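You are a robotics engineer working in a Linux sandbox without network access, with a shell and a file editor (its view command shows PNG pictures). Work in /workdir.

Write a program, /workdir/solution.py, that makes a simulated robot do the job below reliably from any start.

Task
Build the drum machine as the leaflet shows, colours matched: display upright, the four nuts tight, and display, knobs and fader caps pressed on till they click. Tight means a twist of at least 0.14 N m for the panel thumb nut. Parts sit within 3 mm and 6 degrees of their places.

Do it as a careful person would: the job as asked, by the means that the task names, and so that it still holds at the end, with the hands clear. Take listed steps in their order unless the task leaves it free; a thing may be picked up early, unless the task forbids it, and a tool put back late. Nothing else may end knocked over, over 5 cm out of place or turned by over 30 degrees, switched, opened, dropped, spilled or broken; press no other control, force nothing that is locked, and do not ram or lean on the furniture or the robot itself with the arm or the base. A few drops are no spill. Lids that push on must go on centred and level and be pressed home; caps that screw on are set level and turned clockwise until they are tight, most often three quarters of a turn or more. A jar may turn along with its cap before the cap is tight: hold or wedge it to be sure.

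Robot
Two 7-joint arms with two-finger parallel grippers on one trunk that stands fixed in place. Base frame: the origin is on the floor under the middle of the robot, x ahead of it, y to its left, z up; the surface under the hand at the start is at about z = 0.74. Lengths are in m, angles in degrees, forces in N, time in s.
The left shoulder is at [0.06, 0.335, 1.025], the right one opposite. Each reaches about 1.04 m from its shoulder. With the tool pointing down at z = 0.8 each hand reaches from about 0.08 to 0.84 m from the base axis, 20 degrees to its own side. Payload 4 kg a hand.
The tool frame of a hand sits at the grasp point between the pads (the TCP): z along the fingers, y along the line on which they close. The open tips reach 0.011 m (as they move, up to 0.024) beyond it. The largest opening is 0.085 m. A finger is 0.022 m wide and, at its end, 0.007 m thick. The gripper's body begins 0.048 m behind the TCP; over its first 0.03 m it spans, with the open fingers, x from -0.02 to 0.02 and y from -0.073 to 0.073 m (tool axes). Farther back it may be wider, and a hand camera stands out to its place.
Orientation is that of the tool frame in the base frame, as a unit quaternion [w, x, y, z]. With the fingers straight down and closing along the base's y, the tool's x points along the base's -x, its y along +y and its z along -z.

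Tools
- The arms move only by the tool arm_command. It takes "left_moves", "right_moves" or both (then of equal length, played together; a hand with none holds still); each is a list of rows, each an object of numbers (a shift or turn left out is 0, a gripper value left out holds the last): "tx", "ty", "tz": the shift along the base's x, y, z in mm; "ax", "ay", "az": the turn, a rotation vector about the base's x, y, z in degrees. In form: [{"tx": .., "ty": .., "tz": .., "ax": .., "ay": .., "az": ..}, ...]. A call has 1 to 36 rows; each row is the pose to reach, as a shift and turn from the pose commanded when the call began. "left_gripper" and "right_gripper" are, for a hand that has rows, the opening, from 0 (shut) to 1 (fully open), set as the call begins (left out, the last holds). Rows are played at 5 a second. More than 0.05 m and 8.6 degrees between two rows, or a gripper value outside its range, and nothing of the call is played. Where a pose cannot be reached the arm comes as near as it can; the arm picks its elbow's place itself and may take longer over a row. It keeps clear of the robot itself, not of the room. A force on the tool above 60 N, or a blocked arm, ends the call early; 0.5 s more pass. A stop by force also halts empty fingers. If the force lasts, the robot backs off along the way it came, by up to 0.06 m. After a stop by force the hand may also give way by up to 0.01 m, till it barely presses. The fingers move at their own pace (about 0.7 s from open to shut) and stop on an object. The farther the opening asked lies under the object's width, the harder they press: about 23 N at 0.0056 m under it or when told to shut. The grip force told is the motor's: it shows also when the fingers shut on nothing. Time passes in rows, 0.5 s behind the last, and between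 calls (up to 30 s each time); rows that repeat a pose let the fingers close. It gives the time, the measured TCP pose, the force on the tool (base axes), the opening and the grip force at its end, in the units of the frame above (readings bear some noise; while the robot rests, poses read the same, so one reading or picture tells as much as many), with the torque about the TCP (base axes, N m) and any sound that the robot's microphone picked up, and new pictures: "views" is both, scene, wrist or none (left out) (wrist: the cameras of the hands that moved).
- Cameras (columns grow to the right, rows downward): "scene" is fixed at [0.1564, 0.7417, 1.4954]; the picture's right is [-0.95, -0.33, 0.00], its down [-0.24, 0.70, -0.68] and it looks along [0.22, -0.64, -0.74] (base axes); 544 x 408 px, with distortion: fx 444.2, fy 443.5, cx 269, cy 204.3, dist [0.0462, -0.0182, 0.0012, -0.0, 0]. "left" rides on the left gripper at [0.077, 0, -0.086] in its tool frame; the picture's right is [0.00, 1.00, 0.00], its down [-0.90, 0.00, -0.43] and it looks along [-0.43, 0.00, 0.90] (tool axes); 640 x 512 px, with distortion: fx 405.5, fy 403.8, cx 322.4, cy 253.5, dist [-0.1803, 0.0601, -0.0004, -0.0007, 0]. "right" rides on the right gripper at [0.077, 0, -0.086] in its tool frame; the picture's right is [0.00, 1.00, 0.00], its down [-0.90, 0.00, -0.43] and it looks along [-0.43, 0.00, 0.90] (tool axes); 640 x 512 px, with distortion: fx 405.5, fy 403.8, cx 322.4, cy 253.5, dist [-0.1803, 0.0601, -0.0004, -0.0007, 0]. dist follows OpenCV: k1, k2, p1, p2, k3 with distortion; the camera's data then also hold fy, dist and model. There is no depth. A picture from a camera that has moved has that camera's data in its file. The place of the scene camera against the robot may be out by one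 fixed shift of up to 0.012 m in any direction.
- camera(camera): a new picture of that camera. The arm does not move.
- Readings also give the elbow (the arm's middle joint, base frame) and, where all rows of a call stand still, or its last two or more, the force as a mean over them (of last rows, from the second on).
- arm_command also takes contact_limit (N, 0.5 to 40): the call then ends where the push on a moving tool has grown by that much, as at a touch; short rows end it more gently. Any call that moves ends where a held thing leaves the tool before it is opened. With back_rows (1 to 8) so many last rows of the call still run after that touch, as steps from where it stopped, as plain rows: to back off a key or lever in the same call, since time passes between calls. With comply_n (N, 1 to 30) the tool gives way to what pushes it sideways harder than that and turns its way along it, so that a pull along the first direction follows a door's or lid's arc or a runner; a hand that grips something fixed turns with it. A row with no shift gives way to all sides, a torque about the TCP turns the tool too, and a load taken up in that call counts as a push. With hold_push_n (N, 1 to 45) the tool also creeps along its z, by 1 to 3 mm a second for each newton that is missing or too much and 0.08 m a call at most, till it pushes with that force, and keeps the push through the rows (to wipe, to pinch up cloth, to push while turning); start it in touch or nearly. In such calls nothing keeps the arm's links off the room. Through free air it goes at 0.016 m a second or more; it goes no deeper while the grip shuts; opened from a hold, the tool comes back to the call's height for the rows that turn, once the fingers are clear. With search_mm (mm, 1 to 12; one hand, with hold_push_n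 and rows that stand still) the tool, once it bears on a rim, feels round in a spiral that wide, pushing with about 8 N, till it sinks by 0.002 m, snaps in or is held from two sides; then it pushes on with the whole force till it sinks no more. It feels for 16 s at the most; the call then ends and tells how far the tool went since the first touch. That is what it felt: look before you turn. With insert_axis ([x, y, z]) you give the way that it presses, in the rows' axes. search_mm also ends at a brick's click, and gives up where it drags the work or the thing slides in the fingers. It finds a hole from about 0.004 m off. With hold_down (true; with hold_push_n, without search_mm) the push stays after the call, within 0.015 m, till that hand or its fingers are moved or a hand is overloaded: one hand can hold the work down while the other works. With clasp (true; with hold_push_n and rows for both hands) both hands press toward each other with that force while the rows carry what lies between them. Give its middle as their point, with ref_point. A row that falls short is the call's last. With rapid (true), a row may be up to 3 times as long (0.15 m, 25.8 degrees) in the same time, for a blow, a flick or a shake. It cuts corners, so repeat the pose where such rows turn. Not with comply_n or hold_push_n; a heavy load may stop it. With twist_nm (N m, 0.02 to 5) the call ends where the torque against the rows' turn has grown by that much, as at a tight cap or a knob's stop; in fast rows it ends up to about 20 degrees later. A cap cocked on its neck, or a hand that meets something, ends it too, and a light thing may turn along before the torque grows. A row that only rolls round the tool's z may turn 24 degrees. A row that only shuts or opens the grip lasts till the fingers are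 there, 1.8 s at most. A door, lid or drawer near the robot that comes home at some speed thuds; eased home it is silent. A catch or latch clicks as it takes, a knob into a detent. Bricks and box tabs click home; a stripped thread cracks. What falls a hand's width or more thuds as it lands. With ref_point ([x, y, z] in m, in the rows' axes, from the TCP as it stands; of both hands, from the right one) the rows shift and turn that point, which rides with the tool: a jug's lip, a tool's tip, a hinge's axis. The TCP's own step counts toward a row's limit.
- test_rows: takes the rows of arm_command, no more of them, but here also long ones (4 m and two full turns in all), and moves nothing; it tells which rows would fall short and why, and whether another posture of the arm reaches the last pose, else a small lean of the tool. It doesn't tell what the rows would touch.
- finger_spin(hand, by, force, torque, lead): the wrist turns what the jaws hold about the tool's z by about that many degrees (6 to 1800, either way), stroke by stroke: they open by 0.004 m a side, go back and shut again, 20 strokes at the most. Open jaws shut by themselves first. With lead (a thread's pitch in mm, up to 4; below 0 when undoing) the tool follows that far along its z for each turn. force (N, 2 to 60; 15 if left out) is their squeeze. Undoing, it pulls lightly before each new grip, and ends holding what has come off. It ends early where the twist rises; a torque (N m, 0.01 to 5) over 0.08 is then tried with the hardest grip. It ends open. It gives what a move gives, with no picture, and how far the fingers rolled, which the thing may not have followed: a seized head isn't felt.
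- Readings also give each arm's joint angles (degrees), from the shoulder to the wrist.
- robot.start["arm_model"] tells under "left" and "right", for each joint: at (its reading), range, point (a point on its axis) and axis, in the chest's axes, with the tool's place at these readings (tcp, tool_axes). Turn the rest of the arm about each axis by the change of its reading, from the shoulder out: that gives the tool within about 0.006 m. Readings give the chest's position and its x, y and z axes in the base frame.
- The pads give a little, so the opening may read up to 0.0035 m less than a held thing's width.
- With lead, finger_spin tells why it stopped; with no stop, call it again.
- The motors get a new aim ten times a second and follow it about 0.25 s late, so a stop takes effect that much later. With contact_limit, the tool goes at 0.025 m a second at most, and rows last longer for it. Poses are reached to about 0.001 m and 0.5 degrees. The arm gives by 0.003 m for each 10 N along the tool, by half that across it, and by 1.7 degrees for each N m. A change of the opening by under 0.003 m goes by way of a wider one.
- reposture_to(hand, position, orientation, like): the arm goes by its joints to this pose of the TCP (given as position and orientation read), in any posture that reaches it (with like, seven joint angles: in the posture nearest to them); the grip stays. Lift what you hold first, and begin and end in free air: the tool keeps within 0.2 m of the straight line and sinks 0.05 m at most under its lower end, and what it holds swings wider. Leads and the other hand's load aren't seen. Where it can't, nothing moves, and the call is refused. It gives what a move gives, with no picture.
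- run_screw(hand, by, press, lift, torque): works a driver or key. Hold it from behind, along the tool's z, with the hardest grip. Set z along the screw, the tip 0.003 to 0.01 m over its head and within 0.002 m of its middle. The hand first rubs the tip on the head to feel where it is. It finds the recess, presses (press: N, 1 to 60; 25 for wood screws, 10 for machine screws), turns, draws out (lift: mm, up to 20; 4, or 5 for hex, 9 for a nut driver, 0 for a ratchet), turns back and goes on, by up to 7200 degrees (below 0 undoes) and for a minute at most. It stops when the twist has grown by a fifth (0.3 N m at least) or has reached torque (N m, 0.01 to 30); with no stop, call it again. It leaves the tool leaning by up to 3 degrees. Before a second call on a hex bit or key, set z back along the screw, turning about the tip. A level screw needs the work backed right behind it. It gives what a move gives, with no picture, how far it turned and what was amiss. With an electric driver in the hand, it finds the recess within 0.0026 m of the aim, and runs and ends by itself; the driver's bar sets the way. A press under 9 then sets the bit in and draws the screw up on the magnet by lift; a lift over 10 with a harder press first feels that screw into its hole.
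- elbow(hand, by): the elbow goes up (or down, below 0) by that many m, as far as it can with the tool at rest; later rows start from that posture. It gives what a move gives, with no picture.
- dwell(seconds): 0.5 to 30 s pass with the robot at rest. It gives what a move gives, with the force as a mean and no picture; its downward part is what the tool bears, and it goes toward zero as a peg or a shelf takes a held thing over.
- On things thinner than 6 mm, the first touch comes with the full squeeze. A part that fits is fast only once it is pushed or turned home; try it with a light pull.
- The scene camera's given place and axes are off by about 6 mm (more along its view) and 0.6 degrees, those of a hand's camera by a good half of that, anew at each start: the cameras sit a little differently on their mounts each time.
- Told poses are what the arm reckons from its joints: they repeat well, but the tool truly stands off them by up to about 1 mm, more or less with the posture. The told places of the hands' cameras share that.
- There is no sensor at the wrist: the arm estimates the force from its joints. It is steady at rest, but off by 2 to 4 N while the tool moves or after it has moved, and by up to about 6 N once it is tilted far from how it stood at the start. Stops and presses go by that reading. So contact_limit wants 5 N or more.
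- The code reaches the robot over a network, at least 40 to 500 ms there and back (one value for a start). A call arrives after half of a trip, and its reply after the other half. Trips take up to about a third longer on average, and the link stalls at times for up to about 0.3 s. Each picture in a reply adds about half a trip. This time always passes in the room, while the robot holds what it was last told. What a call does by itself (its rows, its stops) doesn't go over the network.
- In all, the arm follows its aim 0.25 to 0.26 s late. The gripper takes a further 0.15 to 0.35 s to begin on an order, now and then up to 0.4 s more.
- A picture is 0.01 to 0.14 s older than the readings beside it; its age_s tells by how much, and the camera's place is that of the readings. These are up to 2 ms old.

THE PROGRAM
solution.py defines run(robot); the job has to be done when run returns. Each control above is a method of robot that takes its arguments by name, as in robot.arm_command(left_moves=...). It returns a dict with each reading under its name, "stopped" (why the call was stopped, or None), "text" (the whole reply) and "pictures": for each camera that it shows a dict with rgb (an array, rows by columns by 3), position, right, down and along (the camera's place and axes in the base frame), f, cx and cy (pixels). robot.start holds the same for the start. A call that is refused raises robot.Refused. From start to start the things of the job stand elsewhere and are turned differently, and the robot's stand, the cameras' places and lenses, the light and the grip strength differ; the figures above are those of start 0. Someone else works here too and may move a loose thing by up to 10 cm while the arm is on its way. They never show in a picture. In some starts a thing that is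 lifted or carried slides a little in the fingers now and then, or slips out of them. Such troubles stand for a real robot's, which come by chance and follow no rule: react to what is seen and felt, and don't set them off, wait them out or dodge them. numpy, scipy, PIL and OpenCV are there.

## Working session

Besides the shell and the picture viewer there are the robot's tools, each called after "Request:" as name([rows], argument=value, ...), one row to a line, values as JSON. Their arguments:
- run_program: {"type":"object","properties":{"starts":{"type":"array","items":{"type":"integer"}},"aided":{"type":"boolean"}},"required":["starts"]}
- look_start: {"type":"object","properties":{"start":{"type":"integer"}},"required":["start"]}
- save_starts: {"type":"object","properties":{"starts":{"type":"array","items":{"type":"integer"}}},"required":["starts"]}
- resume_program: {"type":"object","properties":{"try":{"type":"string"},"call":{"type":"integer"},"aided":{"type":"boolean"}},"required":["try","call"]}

Start 0 reads:
time: 0.0
left_position: [0.5209, 0.154, 1.0178]
left_orientation: [0.0, 0.0, 1.0, 0.0]
left_contact_force: [0.0, 0.0, 0.0]
left_ft_torque: [0.0, 0.0, 0.0]
left_grip_width: 0.0853
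left_finger_force: 0.1
left_joint angles: [4.4, 29.2, -27.4, 76.3, 13.3, 77.6, 148.4]
left_elbow: [0.2631, 0.3209, 1.3929]
right_position: [0.4637, -0.2841, 1.077]
right_orientation: [0.001, 0.0, 1.0, 0.0]
right_contact_force: [0.0, 0.0, 0.0]
right_ft_torque: [0.0, 0.0, 0.0]
right_grip_width: 0.0853
right_finger_force: 0.1
right_joint angles: [-40.8, 31.8, -79.8, 84.2, 31.4, 89.5, 142.6]
right_elbow: [0.2169, -0.4799, 1.386]
chest position: [-0.0, -0.0001, 1.0248]
chest axes: [[1.0, 0.0004, 0.0], [-0.0004, 1.0, 0.0], [0.0, 0.0, 1.0]]
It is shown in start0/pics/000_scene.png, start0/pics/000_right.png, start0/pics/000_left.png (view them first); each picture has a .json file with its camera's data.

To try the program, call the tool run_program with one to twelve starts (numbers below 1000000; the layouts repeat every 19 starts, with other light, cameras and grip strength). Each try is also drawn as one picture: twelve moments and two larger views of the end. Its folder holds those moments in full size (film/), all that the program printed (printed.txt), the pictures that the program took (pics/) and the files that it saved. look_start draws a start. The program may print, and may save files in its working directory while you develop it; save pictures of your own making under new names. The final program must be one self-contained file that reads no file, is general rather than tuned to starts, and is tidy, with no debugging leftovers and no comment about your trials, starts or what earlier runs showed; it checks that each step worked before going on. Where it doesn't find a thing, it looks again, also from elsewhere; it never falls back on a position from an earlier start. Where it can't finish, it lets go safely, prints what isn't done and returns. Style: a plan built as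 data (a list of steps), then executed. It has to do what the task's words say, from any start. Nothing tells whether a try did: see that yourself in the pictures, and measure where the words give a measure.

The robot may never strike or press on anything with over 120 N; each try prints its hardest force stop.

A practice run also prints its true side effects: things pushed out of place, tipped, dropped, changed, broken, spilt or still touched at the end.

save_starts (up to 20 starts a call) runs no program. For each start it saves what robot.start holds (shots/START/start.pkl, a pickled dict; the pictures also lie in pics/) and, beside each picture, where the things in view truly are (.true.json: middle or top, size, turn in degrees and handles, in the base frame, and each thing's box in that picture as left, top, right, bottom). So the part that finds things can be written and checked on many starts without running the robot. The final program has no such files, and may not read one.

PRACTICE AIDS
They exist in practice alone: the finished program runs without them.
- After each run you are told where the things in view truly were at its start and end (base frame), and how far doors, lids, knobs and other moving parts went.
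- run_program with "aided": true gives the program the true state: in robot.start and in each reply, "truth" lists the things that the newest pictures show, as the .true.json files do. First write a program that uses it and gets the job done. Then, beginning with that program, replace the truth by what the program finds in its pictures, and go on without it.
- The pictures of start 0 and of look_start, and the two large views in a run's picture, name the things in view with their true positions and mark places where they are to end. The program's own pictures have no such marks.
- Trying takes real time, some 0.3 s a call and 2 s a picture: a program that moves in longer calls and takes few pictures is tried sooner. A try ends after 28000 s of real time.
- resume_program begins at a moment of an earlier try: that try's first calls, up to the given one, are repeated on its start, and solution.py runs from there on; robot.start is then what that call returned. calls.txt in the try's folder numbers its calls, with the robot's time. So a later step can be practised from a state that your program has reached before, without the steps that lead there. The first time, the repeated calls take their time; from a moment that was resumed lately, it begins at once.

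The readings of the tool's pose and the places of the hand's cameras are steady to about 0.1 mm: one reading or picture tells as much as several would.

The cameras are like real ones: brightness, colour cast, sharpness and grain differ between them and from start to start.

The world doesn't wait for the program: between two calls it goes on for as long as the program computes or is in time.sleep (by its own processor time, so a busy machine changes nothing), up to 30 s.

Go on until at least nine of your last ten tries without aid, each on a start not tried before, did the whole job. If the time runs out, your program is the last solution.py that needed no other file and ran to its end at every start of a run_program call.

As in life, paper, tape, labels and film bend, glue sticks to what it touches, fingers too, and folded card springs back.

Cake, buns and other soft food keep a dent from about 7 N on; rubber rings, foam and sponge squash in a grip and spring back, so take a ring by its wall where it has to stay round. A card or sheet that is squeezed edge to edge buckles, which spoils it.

```bash
cd /workdir; ls -laR . | head -50; for f in start0/pics/*.json; do echo $f; cat $f; echo; done; nproc; python3 --version; python3 -c "import cv2, scipy, numpy; print(cv2.__version__, scipy.__version__, numpy.__version__)"
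```

```text
.:
total 16
drwxr-xr-x  4 agent agent 4096 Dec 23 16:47 .
drwxr-xr-x 22 root  root  4096 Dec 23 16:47 ..
drwxr-xr-x  2 agent agent 4096 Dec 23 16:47 pics
drwxr-xr-x  3 agent agent 4096 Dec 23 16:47 start0

./pics:
total 8
drwxr-xr-x 2 agent agent 4096 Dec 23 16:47 .
drwxr-xr-x 4 agent agent 4096 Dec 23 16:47 ..

./start0:
total 12
drwxr-xr-x 3 agent agent 4096 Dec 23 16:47 .
drwxr-xr-x 4 agent agent 4096 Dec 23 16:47 ..
drwxr-xr-x 2 agent agent 4096 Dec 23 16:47 pics

./start0/pics:
total 1208
drwxr-xr-x 2 agent agent   4096 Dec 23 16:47 .
drwxr-xr-x 3 agent agent   4096 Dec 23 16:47 ..
-rw-r--r-- 1 agent agent    277 Jan  1  1970 000_left.json
-rw-r--r-- 1 agent agent 467624 Jan  1  1970 000_left.png
-rw-r--r-- 1 agent agent    276 Jan  1  1970 000_right.json
-rw-r--r-- 1 agent agent 415141 Jan  1  1970 000_right.png
-rw-r--r-- 1 agent agent    275 Jan  1  1970 000_scene.json
-rw-r--r-- 1 agent agent 325764 Jan  1  1970 000_scene.png
start0/pics/000_left.json
{"position": [0.4451, 0.1541, 1.1037], "right": [0.0012, 1.0, -0.0015], "down": [0.9025, -0.0004, 0.4307], "along": [0.4307, -0.0019, -0.9025], "f": 405.5, "cx": 322.4, "cy": 253.5, "fy": 403.8, "dist": [-0.1803, 0.0601, -0.0004, -0.0007, 0], "model": "radial", "age_s": 0.095}
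start0/pics/000_right.json
{"position": [0.386, -0.2832, 1.1631], "right": [0.0014, 1.0, -0.0017], "down": [0.9016, -0.0004, 0.4324], "along": [0.4324, -0.002, -0.9016], "f": 405.5, "cx": 322.4, "cy": 253.5, "fy": 403.8, "dist": [-0.1803, 0.0601, -0.0004, -0.0007, 0], "model": "radial", "age_s": 0.099}
start0/pics/000_scene.json
{"position": [0.1564, 0.7417, 1.4954], "right": [-0.9451, -0.3269, 0.0], "down": [-0.2409, 0.6966, -0.6758], "along": [0.2209, -0.6387, -0.7371], "f": 444.2, "cx": 269.0, "cy": 204.3, "fy": 443.5, "dist": [0.0462, -0.0182, 0.0012, -0.0, 0], "model": "radial", "age_s": 0.089}
2
Python 3.13.15
4.12.0 1.16.1 2.3.5
```

View /workdir/start0/pics/000_scene.png

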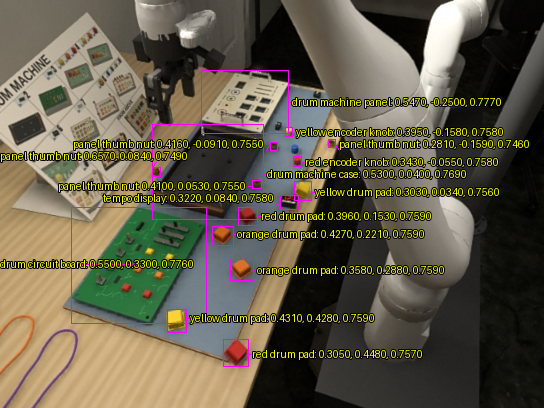

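View /workdir/start0/pics/000_right.png

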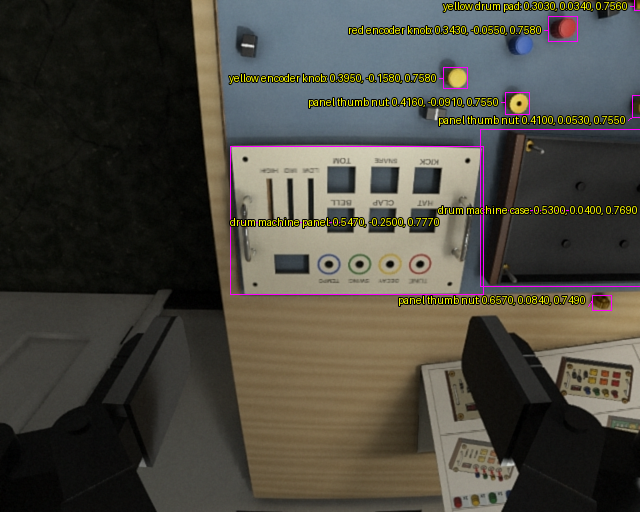

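View /workdir/start0/pics/000_left.png

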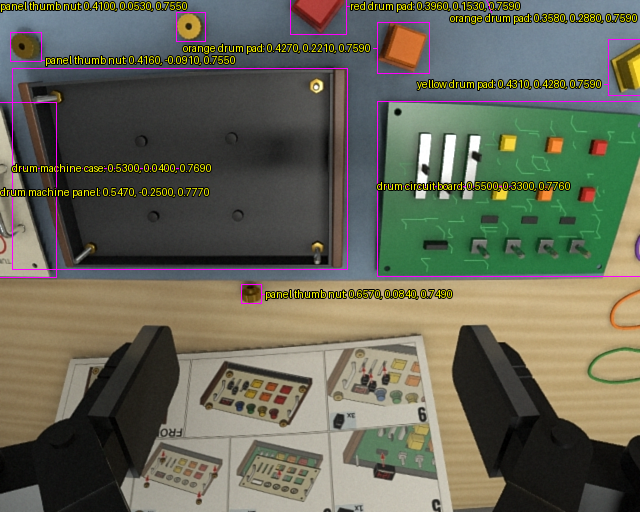

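Request:
save_starts(starts=[0,1,2,3,4,5,6,7,8,9,10,11,12,13,14,15,16,17,18])

```text
shots/0: start.pkl, pics/000_scene.true.json, pics/000_right.true.json, pics/000_left.true.json
shots/1: start.pkl, pics/000_scene.true.json, pics/000_right.true.json, pics/000_left.true.json
shots/2: start.pkl, pics/000_scene.true.json, pics/000_right.true.json, pics/000_left.true.json
shots/3: start.pkl, pics/000_scene.true.json, pics/000_right.true.json, pics/000_left.true.json
shots/4: start.pkl, pics/000_scene.true.json, pics/000_right.true.json, pics/000_left.true.json
shots/5: start.pkl, pics/000_scene.true.json, pics/000_right.true.json, pics/000_left.true.json
shots/6: start.pkl, pics/000_scene.true.json, pics/000_right.true.json, pics/000_left.true.json
shots/7: start.pkl, pics/000_scene.true.json, pics/000_right.true.json, pics/000_left.true.json
shots/8: start.pkl, pics/000_scene.true.json, pics/000_right.true.json, pics/000_left.true.json
shots/9: start.pkl, pics/000_scene.true.json, pics/000_right.true.json, pics/000_left.true.json
shots/10: start.pkl, pics/000_scene.true.json, pics/000_right.true.json, pics/000_left.true.json
shots/11: start.pkl, pics/000_scene.true.json, pics/000_right.true.json, pics/000_left.true.json
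shots/12: start.pkl, pics/000_scene.true.json, pics/000_right.true.json, pics/000_left.true.json
shots/13: start.pkl, pics/000_scene.true.json, pics/000_right.true.json, pics/000_left.true.json
shots/14: start.pkl, pics/000_scene.true.json, pics/000_right.true.json, pics/000_left.true.json
shots/15: start.pkl, pics/000_scene.true.json, pics/000_right.true.json, pics/000_left.true.json
shots/16: start.pkl, pics/000_scene.true.json, pics/000_right.true.json, pics/000_left.true.json
shots/17: start.pkl, pics/000_scene.true.json, pics/000_right.true.json, pics/000_left.true.json
shots/18: start.pkl, pics/000_scene.true.json, pics/000_right.true.json, pics/000_left.true.json
```

Request:
look_start(start=1)

```text
time: 0.0
left_position: [0.4558, 0.0576, 1.0054]
left_orientation: [0.0, 0.0, 1.0, 0.0]
left_contact_force: [0.0, 0.0, 0.0]
left_ft_torque: [0.0, 0.0, 0.0]
left_grip_width: 0.0852
left_finger_force: 0.0
left_joint angles: [20.2, 27.2, -22.5, 80.8, 10.5, 74.1, 136.7]
left_elbow: [0.241, 0.27, 1.4]
right_position: [0.4642, -0.4214, 1.0539]
right_orientation: [0.0, 0.0, 1.0, -0.001]
right_contact_force: [0.0, 0.0, 0.0]
right_ft_torque: [0.0, 0.0, 0.0]
right_grip_width: 0.0852
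right_finger_force: 0.0
right_joint angles: [28.2, 20.1, 58.0, 89.1, -17.2, 80.4, -148.9]
right_elbow: [0.196, -0.267, 1.4181]
chest position: [-0.0001, -0.0, 1.0247]
chest axes: [[1.0, 0.0, 0.0], [0.0, 1.0, 0.0], [0.0, 0.0, 1.0]]
pictures: runs/002_start1/pics/000_scene.png, runs/002_start1/pics/000_right.png, runs/002_start1/pics/000_left.png
```

```bash
cd /workdir; ls shots/0 shots/0/pics; for c in scene left right; do cat shots/0/pics/000_$c.true.json; echo; done; python3 -c "
import pickle
d=pickle.load(open('shots/0/start.pkl','rb'))
for k,v in d.items():
    if k=='pictures':
        for c,p in v.items(): print(c,{a:(b if a!='rgb' else b.shape) for a,b in p.items()})
    else: print(k,repr(v)[:3000])
"
```

```text
shots/0:
pics
start.pkl

shots/0/pics:
000_left.json
000_left.png
000_left.true.json
000_right.json
000_right.png
000_right.true.json
000_scene.json
000_scene.png
000_scene.true.json
{"time_s": 0.0, "things": [{"name": "drum machine case", "centre": [0.53, 0.04, 0.769], "size": [0.27, 0.172, 0.04], "yaw": -90.0, "tilt": 0, "foot_top_z": [0.749, 0.789], "box": [152, 124, 263, 219]}, {"name": "drum circuit board", "centre": [0.55, 0.33, 0.776], "size": [0.24, 0.16, 0.03], "yaw": -90.0, "tilt": 0, "foot_top_z": [0.761, 0.791], "box": [71, 207, 206, 323]}, {"name": "red drum pad", "centre": [0.305, 0.448, 0.757], "size": [0.031, 0.031, 0.021], "yaw": 159.0, "tilt": 20, "foot_top_z": [0.74, 0.773], "box": [223, 339, 248, 366]}, {"name": "orange drum pad", "centre": [0.427, 0.221, 0.759], "size": [0.031, 0.031, 0.021], "yaw": -16.0, "tilt": 0, "foot_top_z": [0.749, 0.77], "box": [212, 226, 233, 245]}, {"name": "yellow drum pad", "centre": [0.431, 0.428, 0.759], "size": [0.031, 0.031, 0.021], "yaw": 123.0, "tilt": 0, "foot_top_z": [0.749, 0.77], "box": [167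, 309, 186, 332]}, {"name": "red drum pad", "centre": [0.396, 0.153, 0.759], "size": [0.031, 0.031, 0.021], "yaw": -38.0, "tilt": 0, "foot_top_z": [0.749, 0.77], "box": [238, 207, 257, 225]}, {"name": "orange drum pad", "centre": [0.358, 0.288, 0.759], "size": [0.031, 0.031, 0.021], "yaw": 57.0, "tilt": 0, "foot_top_z": [0.749, 0.77], "box": [230, 259, 253, 280]}, {"name": "yellow drum pad", "centre": [0.303, 0.034, 0.756], "size": [0.031, 0.031, 0.021], "yaw": -179.0, "tilt": 22, "foot_top_z": [0.74, 0.771], "box": [294, 181, 311, 200]}, {"name": "drum machine panel", "centre": [0.547, -0.25, 0.777], "size": [0.25, 0.17, 0.032], "yaw": -90.0, "tilt": 0, "foot_top_z": [0.761, 0.792], "box": [201, 70, 288, 133]}, {"name": "tempo display", "centre": [0.322, 0.084, 0.758], "size": [0.036, 0.022, 0.018], "yaw": -174.0, "tilt": 0, "foot_top_z": [0.749, 0.766], "box": [280, 195, 298, 209]}, {"name": "panel thumb nut", "centre": [0.41, 0.053, 0.755], "size": [0.02, 0.02, 0.013], "yaw": -147.0, "tilt": 0, "foot_top_z": [0.749, 0.762], "box": [252, 180, 261, 188]}, {"name": "panel thumb nut", "centre": [0.657, 0.084, 0.749], "size": [0.02, 0.02, 0.013], "yaw": -89.0, "tilt": 90, "foot_top_z": [0.736, 0.762], "box": [152, 167, 160, 176]}, {"name": "panel thumb nut", "centre": [0.416, -0.091, 0.755], "size": [0.02, 0.02, 0.013], "yaw": -123.0, "tilt": 0, "foot_top_z": [0.749, 0.762], "box": [270, 142, 277, 150]}, {"name": "panel thumb nut", "centre": [0.281, -0.159, 0.746], "size": [0.02, 0.02, 0.013], "yaw": 68.0, "tilt": 0, "foot_top_z": [0.74, 0.753], "box": [328, 139, 335, 147]}, {"name": "red encoder knob", "centre": [0.343, -0.055, 0.758], "size": [0.018, 0.018, 0.018], "yaw": 15.0, "tilt": 0, "foot_top_z": [0.749, 0.767], "box": [293, 156, 301, 166]}, {"name": "yellow encoder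 knob", "centre": [0.395, -0.158, 0.758], "size": [0.018, 0.018, 0.018], "yaw": 6.0, "tilt": 0, "foot_top_z": [0.749, 0.767], "box": [285, 127, 292, 136]}]}
{"time_s": 0.0, "things": [{"name": "drum machine case", "centre": [0.53, 0.04, 0.769], "size": [0.27, 0.172, 0.04], "yaw": -90.0, "tilt": 0, "foot_top_z": [0.749, 0.789], "box": [12, 68, 347, 269]}, {"name": "drum circuit board", "centre": [0.55, 0.33, 0.776], "size": [0.24, 0.16, 0.03], "yaw": -90.0, "tilt": 0, "foot_top_z": [0.761, 0.791], "box": [377, 101, 655, 276]}, {"name": "red drum pad", "centre": [0.305, 0.448, 0.757], "size": [0.031, 0.031, 0.021], "yaw": 159.0, "tilt": 20, "foot_top_z": [0.74, 0.773]}, {"name": "orange drum pad", "centre": [0.427, 0.221, 0.759], "size": [0.031, 0.031, 0.021], "yaw": -16.0, "tilt": 0, "foot_top_z": [0.749, 0.77], "box": [377, 22, 429, 73]}, {"name": "yellow drum pad", "centre": [0.431, 0.428, 0.759], "size": [0.031, 0.031, 0.021], "yaw": 123.0, "tilt": 0, "foot_top_z": [0.749, 0.77], "box": [608, 39, 654, 95]}, {"name": "red drum pad", "centre": [0.396, 0.153, 0.759], "size": [0.031, 0.031, 0.021], "yaw": -38.0, "tilt": 0, "foot_top_z": [0.749, 0.77], "box": [290, -23, 346, 34]}, {"name": "orange drum pad", "centre": [0.358, 0.288, 0.759], "size": [0.031, 0.031, 0.021], "yaw": 57.0, "tilt": 0, "foot_top_z": [0.749, 0.77], "box": [483, -18, 499, -9]}, {"name": "yellow drum pad", "centre": [0.303, 0.034, 0.756], "size": [0.031, 0.031, 0.021], "yaw": -179.0, "tilt": 22, "foot_top_z": [0.74, 0.771]}, {"name": "drum machine panel", "centre": [0.547, -0.25, 0.777], "size": [0.25, 0.17, 0.032], "yaw": -90.0, "tilt": 0, "foot_top_z": [0.761, 0.792], "box": [-15, 102, 56, 277]}, {"name": "tempo display", "centre": [0.322, 0.084, 0.758], "size": [0.036, 0.022, 0.018], "yaw": -174.0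, "tilt": 0, "foot_top_z": [0.749, 0.766]}, {"name": "panel thumb nut", "centre": [0.41, 0.053, 0.755], "size": [0.02, 0.02, 0.013], "yaw": -147.0, "tilt": 0, "foot_top_z": [0.749, 0.762], "box": [176, 12, 205, 41]}, {"name": "panel thumb nut", "centre": [0.657, 0.084, 0.749], "size": [0.02, 0.02, 0.013], "yaw": -89.0, "tilt": 90, "foot_top_z": [0.736, 0.762], "box": [241, 284, 261, 303]}, {"name": "panel thumb nut", "centre": [0.416, -0.091, 0.755], "size": [0.02, 0.02, 0.013], "yaw": -123.0, "tilt": 0, "foot_top_z": [0.749, 0.762], "box": [10, 32, 41, 61]}, {"name": "panel thumb nut", "centre": [0.281, -0.159, 0.746], "size": [0.02, 0.02, 0.013], "yaw": 68.0, "tilt": 0, "foot_top_z": [0.74, 0.753]}, {"name": "red encoder knob", "centre": [0.343, -0.055, 0.758], "size": [0.018, 0.018, 0.018], "yaw": 15.0, "tilt": 0, "foot_top_z": [0.749, 0.767]}, {"name": "yellow encoder knob", "centre": [0.395, -0.158, 0.758], "size": [0.018, 0.018, 0.018], "yaw": 6.0, "tilt": 0, "foot_top_z": [0.749, 0.767]}]}
{"time_s": 0.0, "things": [{"name": "drum machine case", "centre": [0.53, 0.04, 0.769], "size": [0.27, 0.172, 0.04], "yaw": -90.0, "tilt": 0, "foot_top_z": [0.749, 0.789], "box": [480, 129, 659, 286]}, {"name": "drum circuit board", "centre": [0.55, 0.33, 0.776], "size": [0.24, 0.16, 0.03], "yaw": -90.0, "tilt": 0, "foot_top_z": [0.761, 0.791]}, {"name": "red drum pad", "centre": [0.305, 0.448, 0.757], "size": [0.031, 0.031, 0.021], "yaw": 159.0, "tilt": 20, "foot_top_z": [0.74, 0.773]}, {"name": "orange drum pad", "centre": [0.427, 0.221, 0.759], "size": [0.031, 0.031, 0.021], "yaw": -16.0, "tilt": 0, "foot_top_z": [0.749, 0.77]}, {"name": "yellow drum pad", "centre": [0.431, 0.428, 0.759], "size": [0.031, 0.031, 0.021], "yaw": 123.0, "tilt": 0, "foot_top_z": [0.749, 0.77]}, {"name":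 "red drum pad", "centre": [0.396, 0.153, 0.759], "size": [0.031, 0.031, 0.021], "yaw": -38.0, "tilt": 0, "foot_top_z": [0.749, 0.77]}, {"name": "orange drum pad", "centre": [0.358, 0.288, 0.759], "size": [0.031, 0.031, 0.021], "yaw": 57.0, "tilt": 0, "foot_top_z": [0.749, 0.77]}, {"name": "yellow drum pad", "centre": [0.303, 0.034, 0.756], "size": [0.031, 0.031, 0.021], "yaw": -179.0, "tilt": 22, "foot_top_z": [0.74, 0.771], "box": [634, -8, 650, 10]}, {"name": "drum machine panel", "centre": [0.547, -0.25, 0.777], "size": [0.25, 0.17, 0.032], "yaw": -90.0, "tilt": 0, "foot_top_z": [0.761, 0.792], "box": [230, 146, 483, 294]}, {"name": "tempo display", "centre": [0.322, 0.084, 0.758], "size": [0.036, 0.022, 0.018], "yaw": -174.0, "tilt": 0, "foot_top_z": [0.749, 0.766]}, {"name": "panel thumb nut", "centre": [0.41, 0.053, 0.755], "size": [0.02, 0.02, 0.013], "yaw": -147.0, "tilt": 0, "foot_top_z": [0.749, 0.762], "box": [632, 95, 655, 117]}, {"name": "panel thumb nut", "centre": [0.657, 0.084, 0.749], "size": [0.02, 0.02, 0.013], "yaw": -89.0, "tilt": 90, "foot_top_z": [0.736, 0.762], "box": [592, 295, 611, 310]}, {"name": "panel thumb nut", "centre": [0.416, -0.091, 0.755], "size": [0.02, 0.02, 0.013], "yaw": -123.0, "tilt": 0, "foot_top_z": [0.749, 0.762], "box": [505, 92, 529, 114]}, {"name": "panel thumb nut", "centre": [0.281, -0.159, 0.746], "size": [0.02, 0.02, 0.013], "yaw": 68.0, "tilt": 0, "foot_top_z": [0.74, 0.753]}, {"name": "red encoder knob", "centre": [0.343, -0.055, 0.758], "size": [0.018, 0.018, 0.018], "yaw": 15.0, "tilt": 0, "foot_top_z": [0.749, 0.767], "box": [548, 16, 577, 41]}, {"name": "yellow encoder knob", "centre": [0.395, -0.158, 0.758], "size": [0.018, 0.018, 0.018], "yaw": 6.0, "tilt": 0, "foot_top_z": [0.749, 0.767], "box": [443, 67, 467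, 88]}]}
stopped None
text 'time: 0.0\nleft_position: [0.5209, 0.154, 1.0178]\nleft_orientation: [0.0, 0.0, 1.0, 0.0]\nleft_contact_force: [0.0, 0.0, 0.0]\nleft_ft_torque: [0.0, 0.0, 0.0]\nleft_grip_width: 0.0853\nleft_finger_force: 0.1\nleft_joint angles: [4.4, 29.2, -27.4, 76.3, 13.3, 77.6, 148.4]\nleft_elbow: [0.2631, 0.3209, 1.3929]\nright_position: [0.4637, -0.2841, 1.077]\nright_orientation: [0.001, 0.0, 1.0, 0.0]\nright_contact_force: [0.0, 0.0, 0.0]\nright_ft_torque: [0.0, 0.0, 0.0]\nright_grip_width: 0.0853\nright_finger_force: 0.1\nright_joint angles: [-40.8, 31.8, -79.8, 84.2, 31.4, 89.5, 142.6]\nright_elbow: [0.2169, -0.4799, 1.386]\nchest position: [-0.0, -0.0001, 1.0248]\nchest axes: [[1.0, 0.0004, 0.0], [-0.0004, 1.0, 0.0], [0.0, 0.0, 1.0]]'
time 0.0
left_position [0.5209, 0.154, 1.0178]
left_orientation [0.0, 0.0, 1.0, 0.0]
left_contact_force [0.0, 0.0, 0.0]
left_ft_torque [0.0, 0.0, 0.0]
left_grip_width 0.0853
left_finger_force 0.1
left_joint angles [4.4, 29.2, -27.4, 76.3, 13.3, 77.6, 148.4]
left_elbow [0.2631, 0.3209, 1.3929]
right_position [0.4637, -0.2841, 1.077]
right_orientation [0.001, 0.0, 1.0, 0.0]
right_contact_force [0.0, 0.0, 0.0]
right_ft_torque [0.0, 0.0, 0.0]
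right_grip_width 0.0853
right_finger_force 0.1
right_joint angles [-40.8, 31.8, -79.8, 84.2, 31.4, 89.5, 142.6]
right_elbow [0.2169, -0.4799, 1.386]
chest position [-0.0, -0.0001, 1.0248]
chest axes [[1.0, 0.0004, 0.0], [-0.0004, 1.0, 0.0], [0.0, 0.0, 1.0]]
scene {'position': array([0.1564, 0.7417, 1.4954]), 'right': array([-0.9451, -0.3269,  0.    ]), 'down': array([-0.2409,  0.6966, -0.6758]), 'along': array([ 0.2209, -0.6387, -0.7371]), 'f': 444.2, 'cx': 269.0, 'cy': 204.3, 'fy': 443.5, 'dist': array([ 0.0462, -0.0182,  0.0012, -0.    ,  0.    ]), 'model': 'radial', 'age_s': 0.089, 'rgb': (408, 544, 3)}
right {'position': array([ 0.386 , -0.2832,  1.1631]), 'right': array([ 0.0014,  1.    , -0.0017]), 'down': array([ 9.016e-01, -4.000e-04,  4.324e-01]), 'along': array([ 0.4324, -0.002 , -0.9016]), 'f': 405.5, 'cx': 322.4, 'cy': 253.5, 'fy': 403.8, 'dist': array([-0.1803,  0.0601, -0.0004, -0.0007,  0.    ]), 'model': 'radial', 'age_s': 0.099, 'rgb': (512, 640, 3)}
left {'position': array([0.4451, 0.1541, 1.1037]), 'right': array([ 0.0012,  1.    , -0.0015]), 'down': array([ 9.025e-01, -4.000e-04,  4.307e-01]), 'along': array([ 0.4307, -0.0019, -0.9025]), 'f': 405.5, 'cx': 322.4, 'cy': 253.5, 'fy': 403.8, 'dist': array([-0.1803,  0.0601, -0.0004, -0.0007,  0.    ]), 'model': 'radial', 'age_s': 0.095, 'rgb': (512, 640, 3)}
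arm_model {'left': {'at': [4.37, 29.25, -27.42, 76.31, 13.31, 77.61, 148.35], 'range': [[-175.0, 175.0], [-126.0, 126.0], [-175.0, 175.0], [2.0, 145.0], [-175.0, 175.0], [-117.0, 117.0], [-175.0, 175.0]], 'point': [[0.06, 0.33, -0.1284], [0.0604, 0.3354, 0.0], [0.1634, 0.3339, 0.1836], [0.2629, 0.3206, 0.3686], [0.4332, 0.2084, 0.3252], [0.5212, 0.154, 0.3025], [0.5211, 0.1538, 0.135]], 'axis': [[0.0, 0.0, -1.0], [0.0761, 0.9971, 0.0], [0.4872, -0.0372, 0.8725], [0.4682, 0.8545, -0.225], [0.8315, -0.5122, -0.2149], [0.5244, 0.8514, -0.0003], [-0.0004, -0.0001, -1.0]], 'slides': [False, False, False, False, False, False, False], 'tcp': [0.521, 0.1538, -0.007], 'tool_axes': [[-1.0, -0.0003, 0.0004], [-0.0003, 1.0, -0.0001], [-0.0004, -0.0001, -1.0]]}, 'right': {'at': [-40.84, 31.85, -79.77, 84.17, 31.37, 89.55, 142.59], 'range': [[-175.0, 175.0], [-126.0, 126.0], [-175.0, 175.0], [2.0, 145.0], [-175.0, 175.0], [-117.0, 117.0], [-175.0, 175.0]], 'point': [[0.06, -0.33, -0.1284], [0.0565, -0.3341, 0.0], [0.1363, -0.4115, 0.1787], [0.217, -0.4797, 0.3607], [0.3793, -0.3488, 0.3626], [0.4633, -0.2843, 0.3618], [0.4635, -0.2843, 0.1944]], 'axis': [[0.0, 0.0, 1.0], [0.654, 0.7565, 0.0], [-0.3992, 0.3451, -0.8494], [-0.5163, 0.681, 0.5193], [-0.7943, -0.6075, 0.007], [-0.6075, 0.7943, -0.0014], [-0.0016, 0.0006, 1.0]], 'slides': [False, False, False, False, False, False, False], 'tcp': [0.4637, -0.2843, 0.0523], 'tool_axes': [[-1.0, -0.0001, -0.0016], [-0.0001, 1.0, -0.0006], [0.0016, -0.0006, -1.0]]}}
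```

View /workdir/runs/002_start1/pics/000_scene.png

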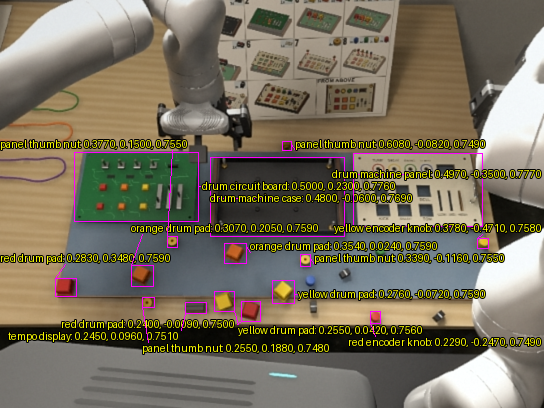

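```bash
cd /workdir; mkdir -p dev view; cat > dev/montage.py <<'E'
import pickle, numpy as np, cv2
ims=[]
for s in range(19):
    d=pickle.load(open(f'shots/{s}/start.pkl','rb'))
    im=d['pictures']['scene']['rgb'][:,:,::-1].copy()
    print(s, im.shape, d['pictures']['scene']['position'], d['pictures']['left']['rgb'].shape, d['pictures']['left']['f'], d['pictures']['right']['f'], d['left_position'], d['right_position'], d['chest position'])
    im=cv2.resize(im,(544,408))
    cv2.putText(im,str(s),(5,25),0,0.9,(0,255,255),2)
    ims.append(im)
ims.append(np.zeros_like(ims[0]))
for k in range(0,20,10):
    pass
a=ims[:9]; b=ims[9:18]
cv2.imwrite('view/m1.png',np.vstack([np.hstack(a[i*3:i*3+3]) for i in range(3)]))
cv2.imwrite('view/m2.png',np.vstack([np.hstack(b[i*3:i*3+3]) for i in range(3)]))
E
python3 dev/montage.py
```

```text
0 (408, 544, 3) [0.1564 0.7417 1.4954] (512, 640, 3) 405.5 405.5 [0.5209, 0.154, 1.0178] [0.4637, -0.2841, 1.077] [-0.0, -0.0001, 1.0248]
1 (408, 544, 3) [-0.0226 -0.0546  1.782 ] (512, 640, 3) 405.5 405.5 [0.4558, 0.0576, 1.0054] [0.4642, -0.4214, 1.0539] [-0.0001, -0.0, 1.0247]
2 (408, 544, 3) [ 0.1392 -0.6668  1.3853] (512, 640, 3) 405.5 405.5 [0.4586, 0.2906, 1.095] [0.4422, -0.1232, 1.0886] [0.0001, -0.0001, 1.0248]
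3 (408, 544, 3) [0.2745 0.7851 1.39  ] (512, 640, 3) 405.5 405.5 [0.4426, 0.1245, 1.0722] [0.4866, -0.243, 1.0583] [0.0, 0.0001, 1.0248]
4 (408, 544, 3) [0.1763 0.9375 1.3705] (512, 640, 3) 405.5 405.5 [0.4285, 0.1671, 1.093] [0.5092, -0.1928, 1.0066] [-0.0002, 0.0, 1.0249]
5 (408, 544, 3) [ 0.0683 -0.7527  1.1508] (512, 640, 3) 405.5 405.5 [0.4743, 0.2652, 1.0333] [0.435, -0.1487, 1.0961] [-0.0001, -0.0001, 1.0248]
6 (408, 544, 3) [ 0.2193 -0.7573  1.4647] (512, 640, 3) 405.5 405.5 [0.4438, 0.1207, 1.0428] [0.5511, -0.3927, 0.9991] [0.0, -0.0, 1.0247]
7 (408, 544, 3) [ 0.173  -0.6196  1.4479] (512, 640, 3) 405.5 405.5 [0.4688, 0.4527, 1.0896] [0.3743, -0.0358, 1.0714] [0.0, 0.0001, 1.0248]
8 (408, 544, 3) [ 0.2617 -0.6521  1.3735] (512, 640, 3) 405.5 405.5 [0.4746, 0.4099, 1.024] [0.4584, -0.0381, 0.9988] [0.0001, 0.0002, 1.0249]
9 (408, 544, 3) [-0.086  -0.3054  1.5883] (512, 640, 3) 405.5 405.5 [0.5295, 0.4016, 1.0163] [0.5369, -0.0823, 0.9988] [-0.0001, 0.0001, 1.0247]
10 (408, 544, 3) [ 0.3175 -0.7373  1.5014] (512, 640, 3) 405.5 405.5 [0.4506, 0.0891, 1.05] [0.4815, -0.2531, 1.0769] [-0.0001, -0.0002, 1.0248]
11 (408, 544, 3) [ 0.04   -0.8872  1.1027] (512, 640, 3) 405.5 405.5 [0.5341, 0.1003, 1.001] [0.456, -0.2958, 1.065] [0.0002, -0.0, 1.0248]
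12 (408, 544, 3) [-0.0102 -0.2669  1.6192] (512, 640, 3) 405.5 405.5 [0.4672, 0.2779, 1.0145] [0.4342, -0.1505, 1.0845] [0.0001, -0.0001, 1.0247]
13 (408, 544, 3) [0.2269 0.6019 1.5972] (512, 640, 3) 405.5 405.5 [0.4512, 0.0899, 1.0476] [0.453, -0.3003, 1.0772] [-0.0001, 0.0002, 1.0248]
14 (408, 544, 3) [-0.0089  0.8644  1.2662] (512, 640, 3) 405.5 405.5 [0.4545, 0.2977, 1.0912] [0.5235, -0.1458, 1.0246] [-0.0001, -0.0002, 1.0248]
15 (408, 544, 3) [ 0.1702 -0.3933  1.687 ] (512, 640, 3) 405.5 405.5 [0.5131, 0.1789, 1.006] [0.4977, -0.2177, 0.9993] [0.0001, 0.0001, 1.0248]
16 (408, 544, 3) [0.4032 0.773  1.5283] (512, 640, 3) 405.5 405.5 [0.4368, 0.1417, 1.0455] [0.455, -0.2974, 1.0797] [-0.0001, -0.0, 1.0247]
17 (408, 544, 3) [-0.1449 -0.3781  1.5018] (512, 640, 3) 405.5 405.5 [0.4294, 0.1642, 1.0671] [0.4676, -0.2775, 1.0309] [-0.0, 0.0001, 1.0248]
18 (408, 544, 3) [-0.0553 -0.3741  1.5757] (512, 640, 3) 405.5 405.5 [0.4502, 0.093, 1.0428] [0.4491, -0.3061, 1.0482] [0.0, -0.0001, 1.0249]
```

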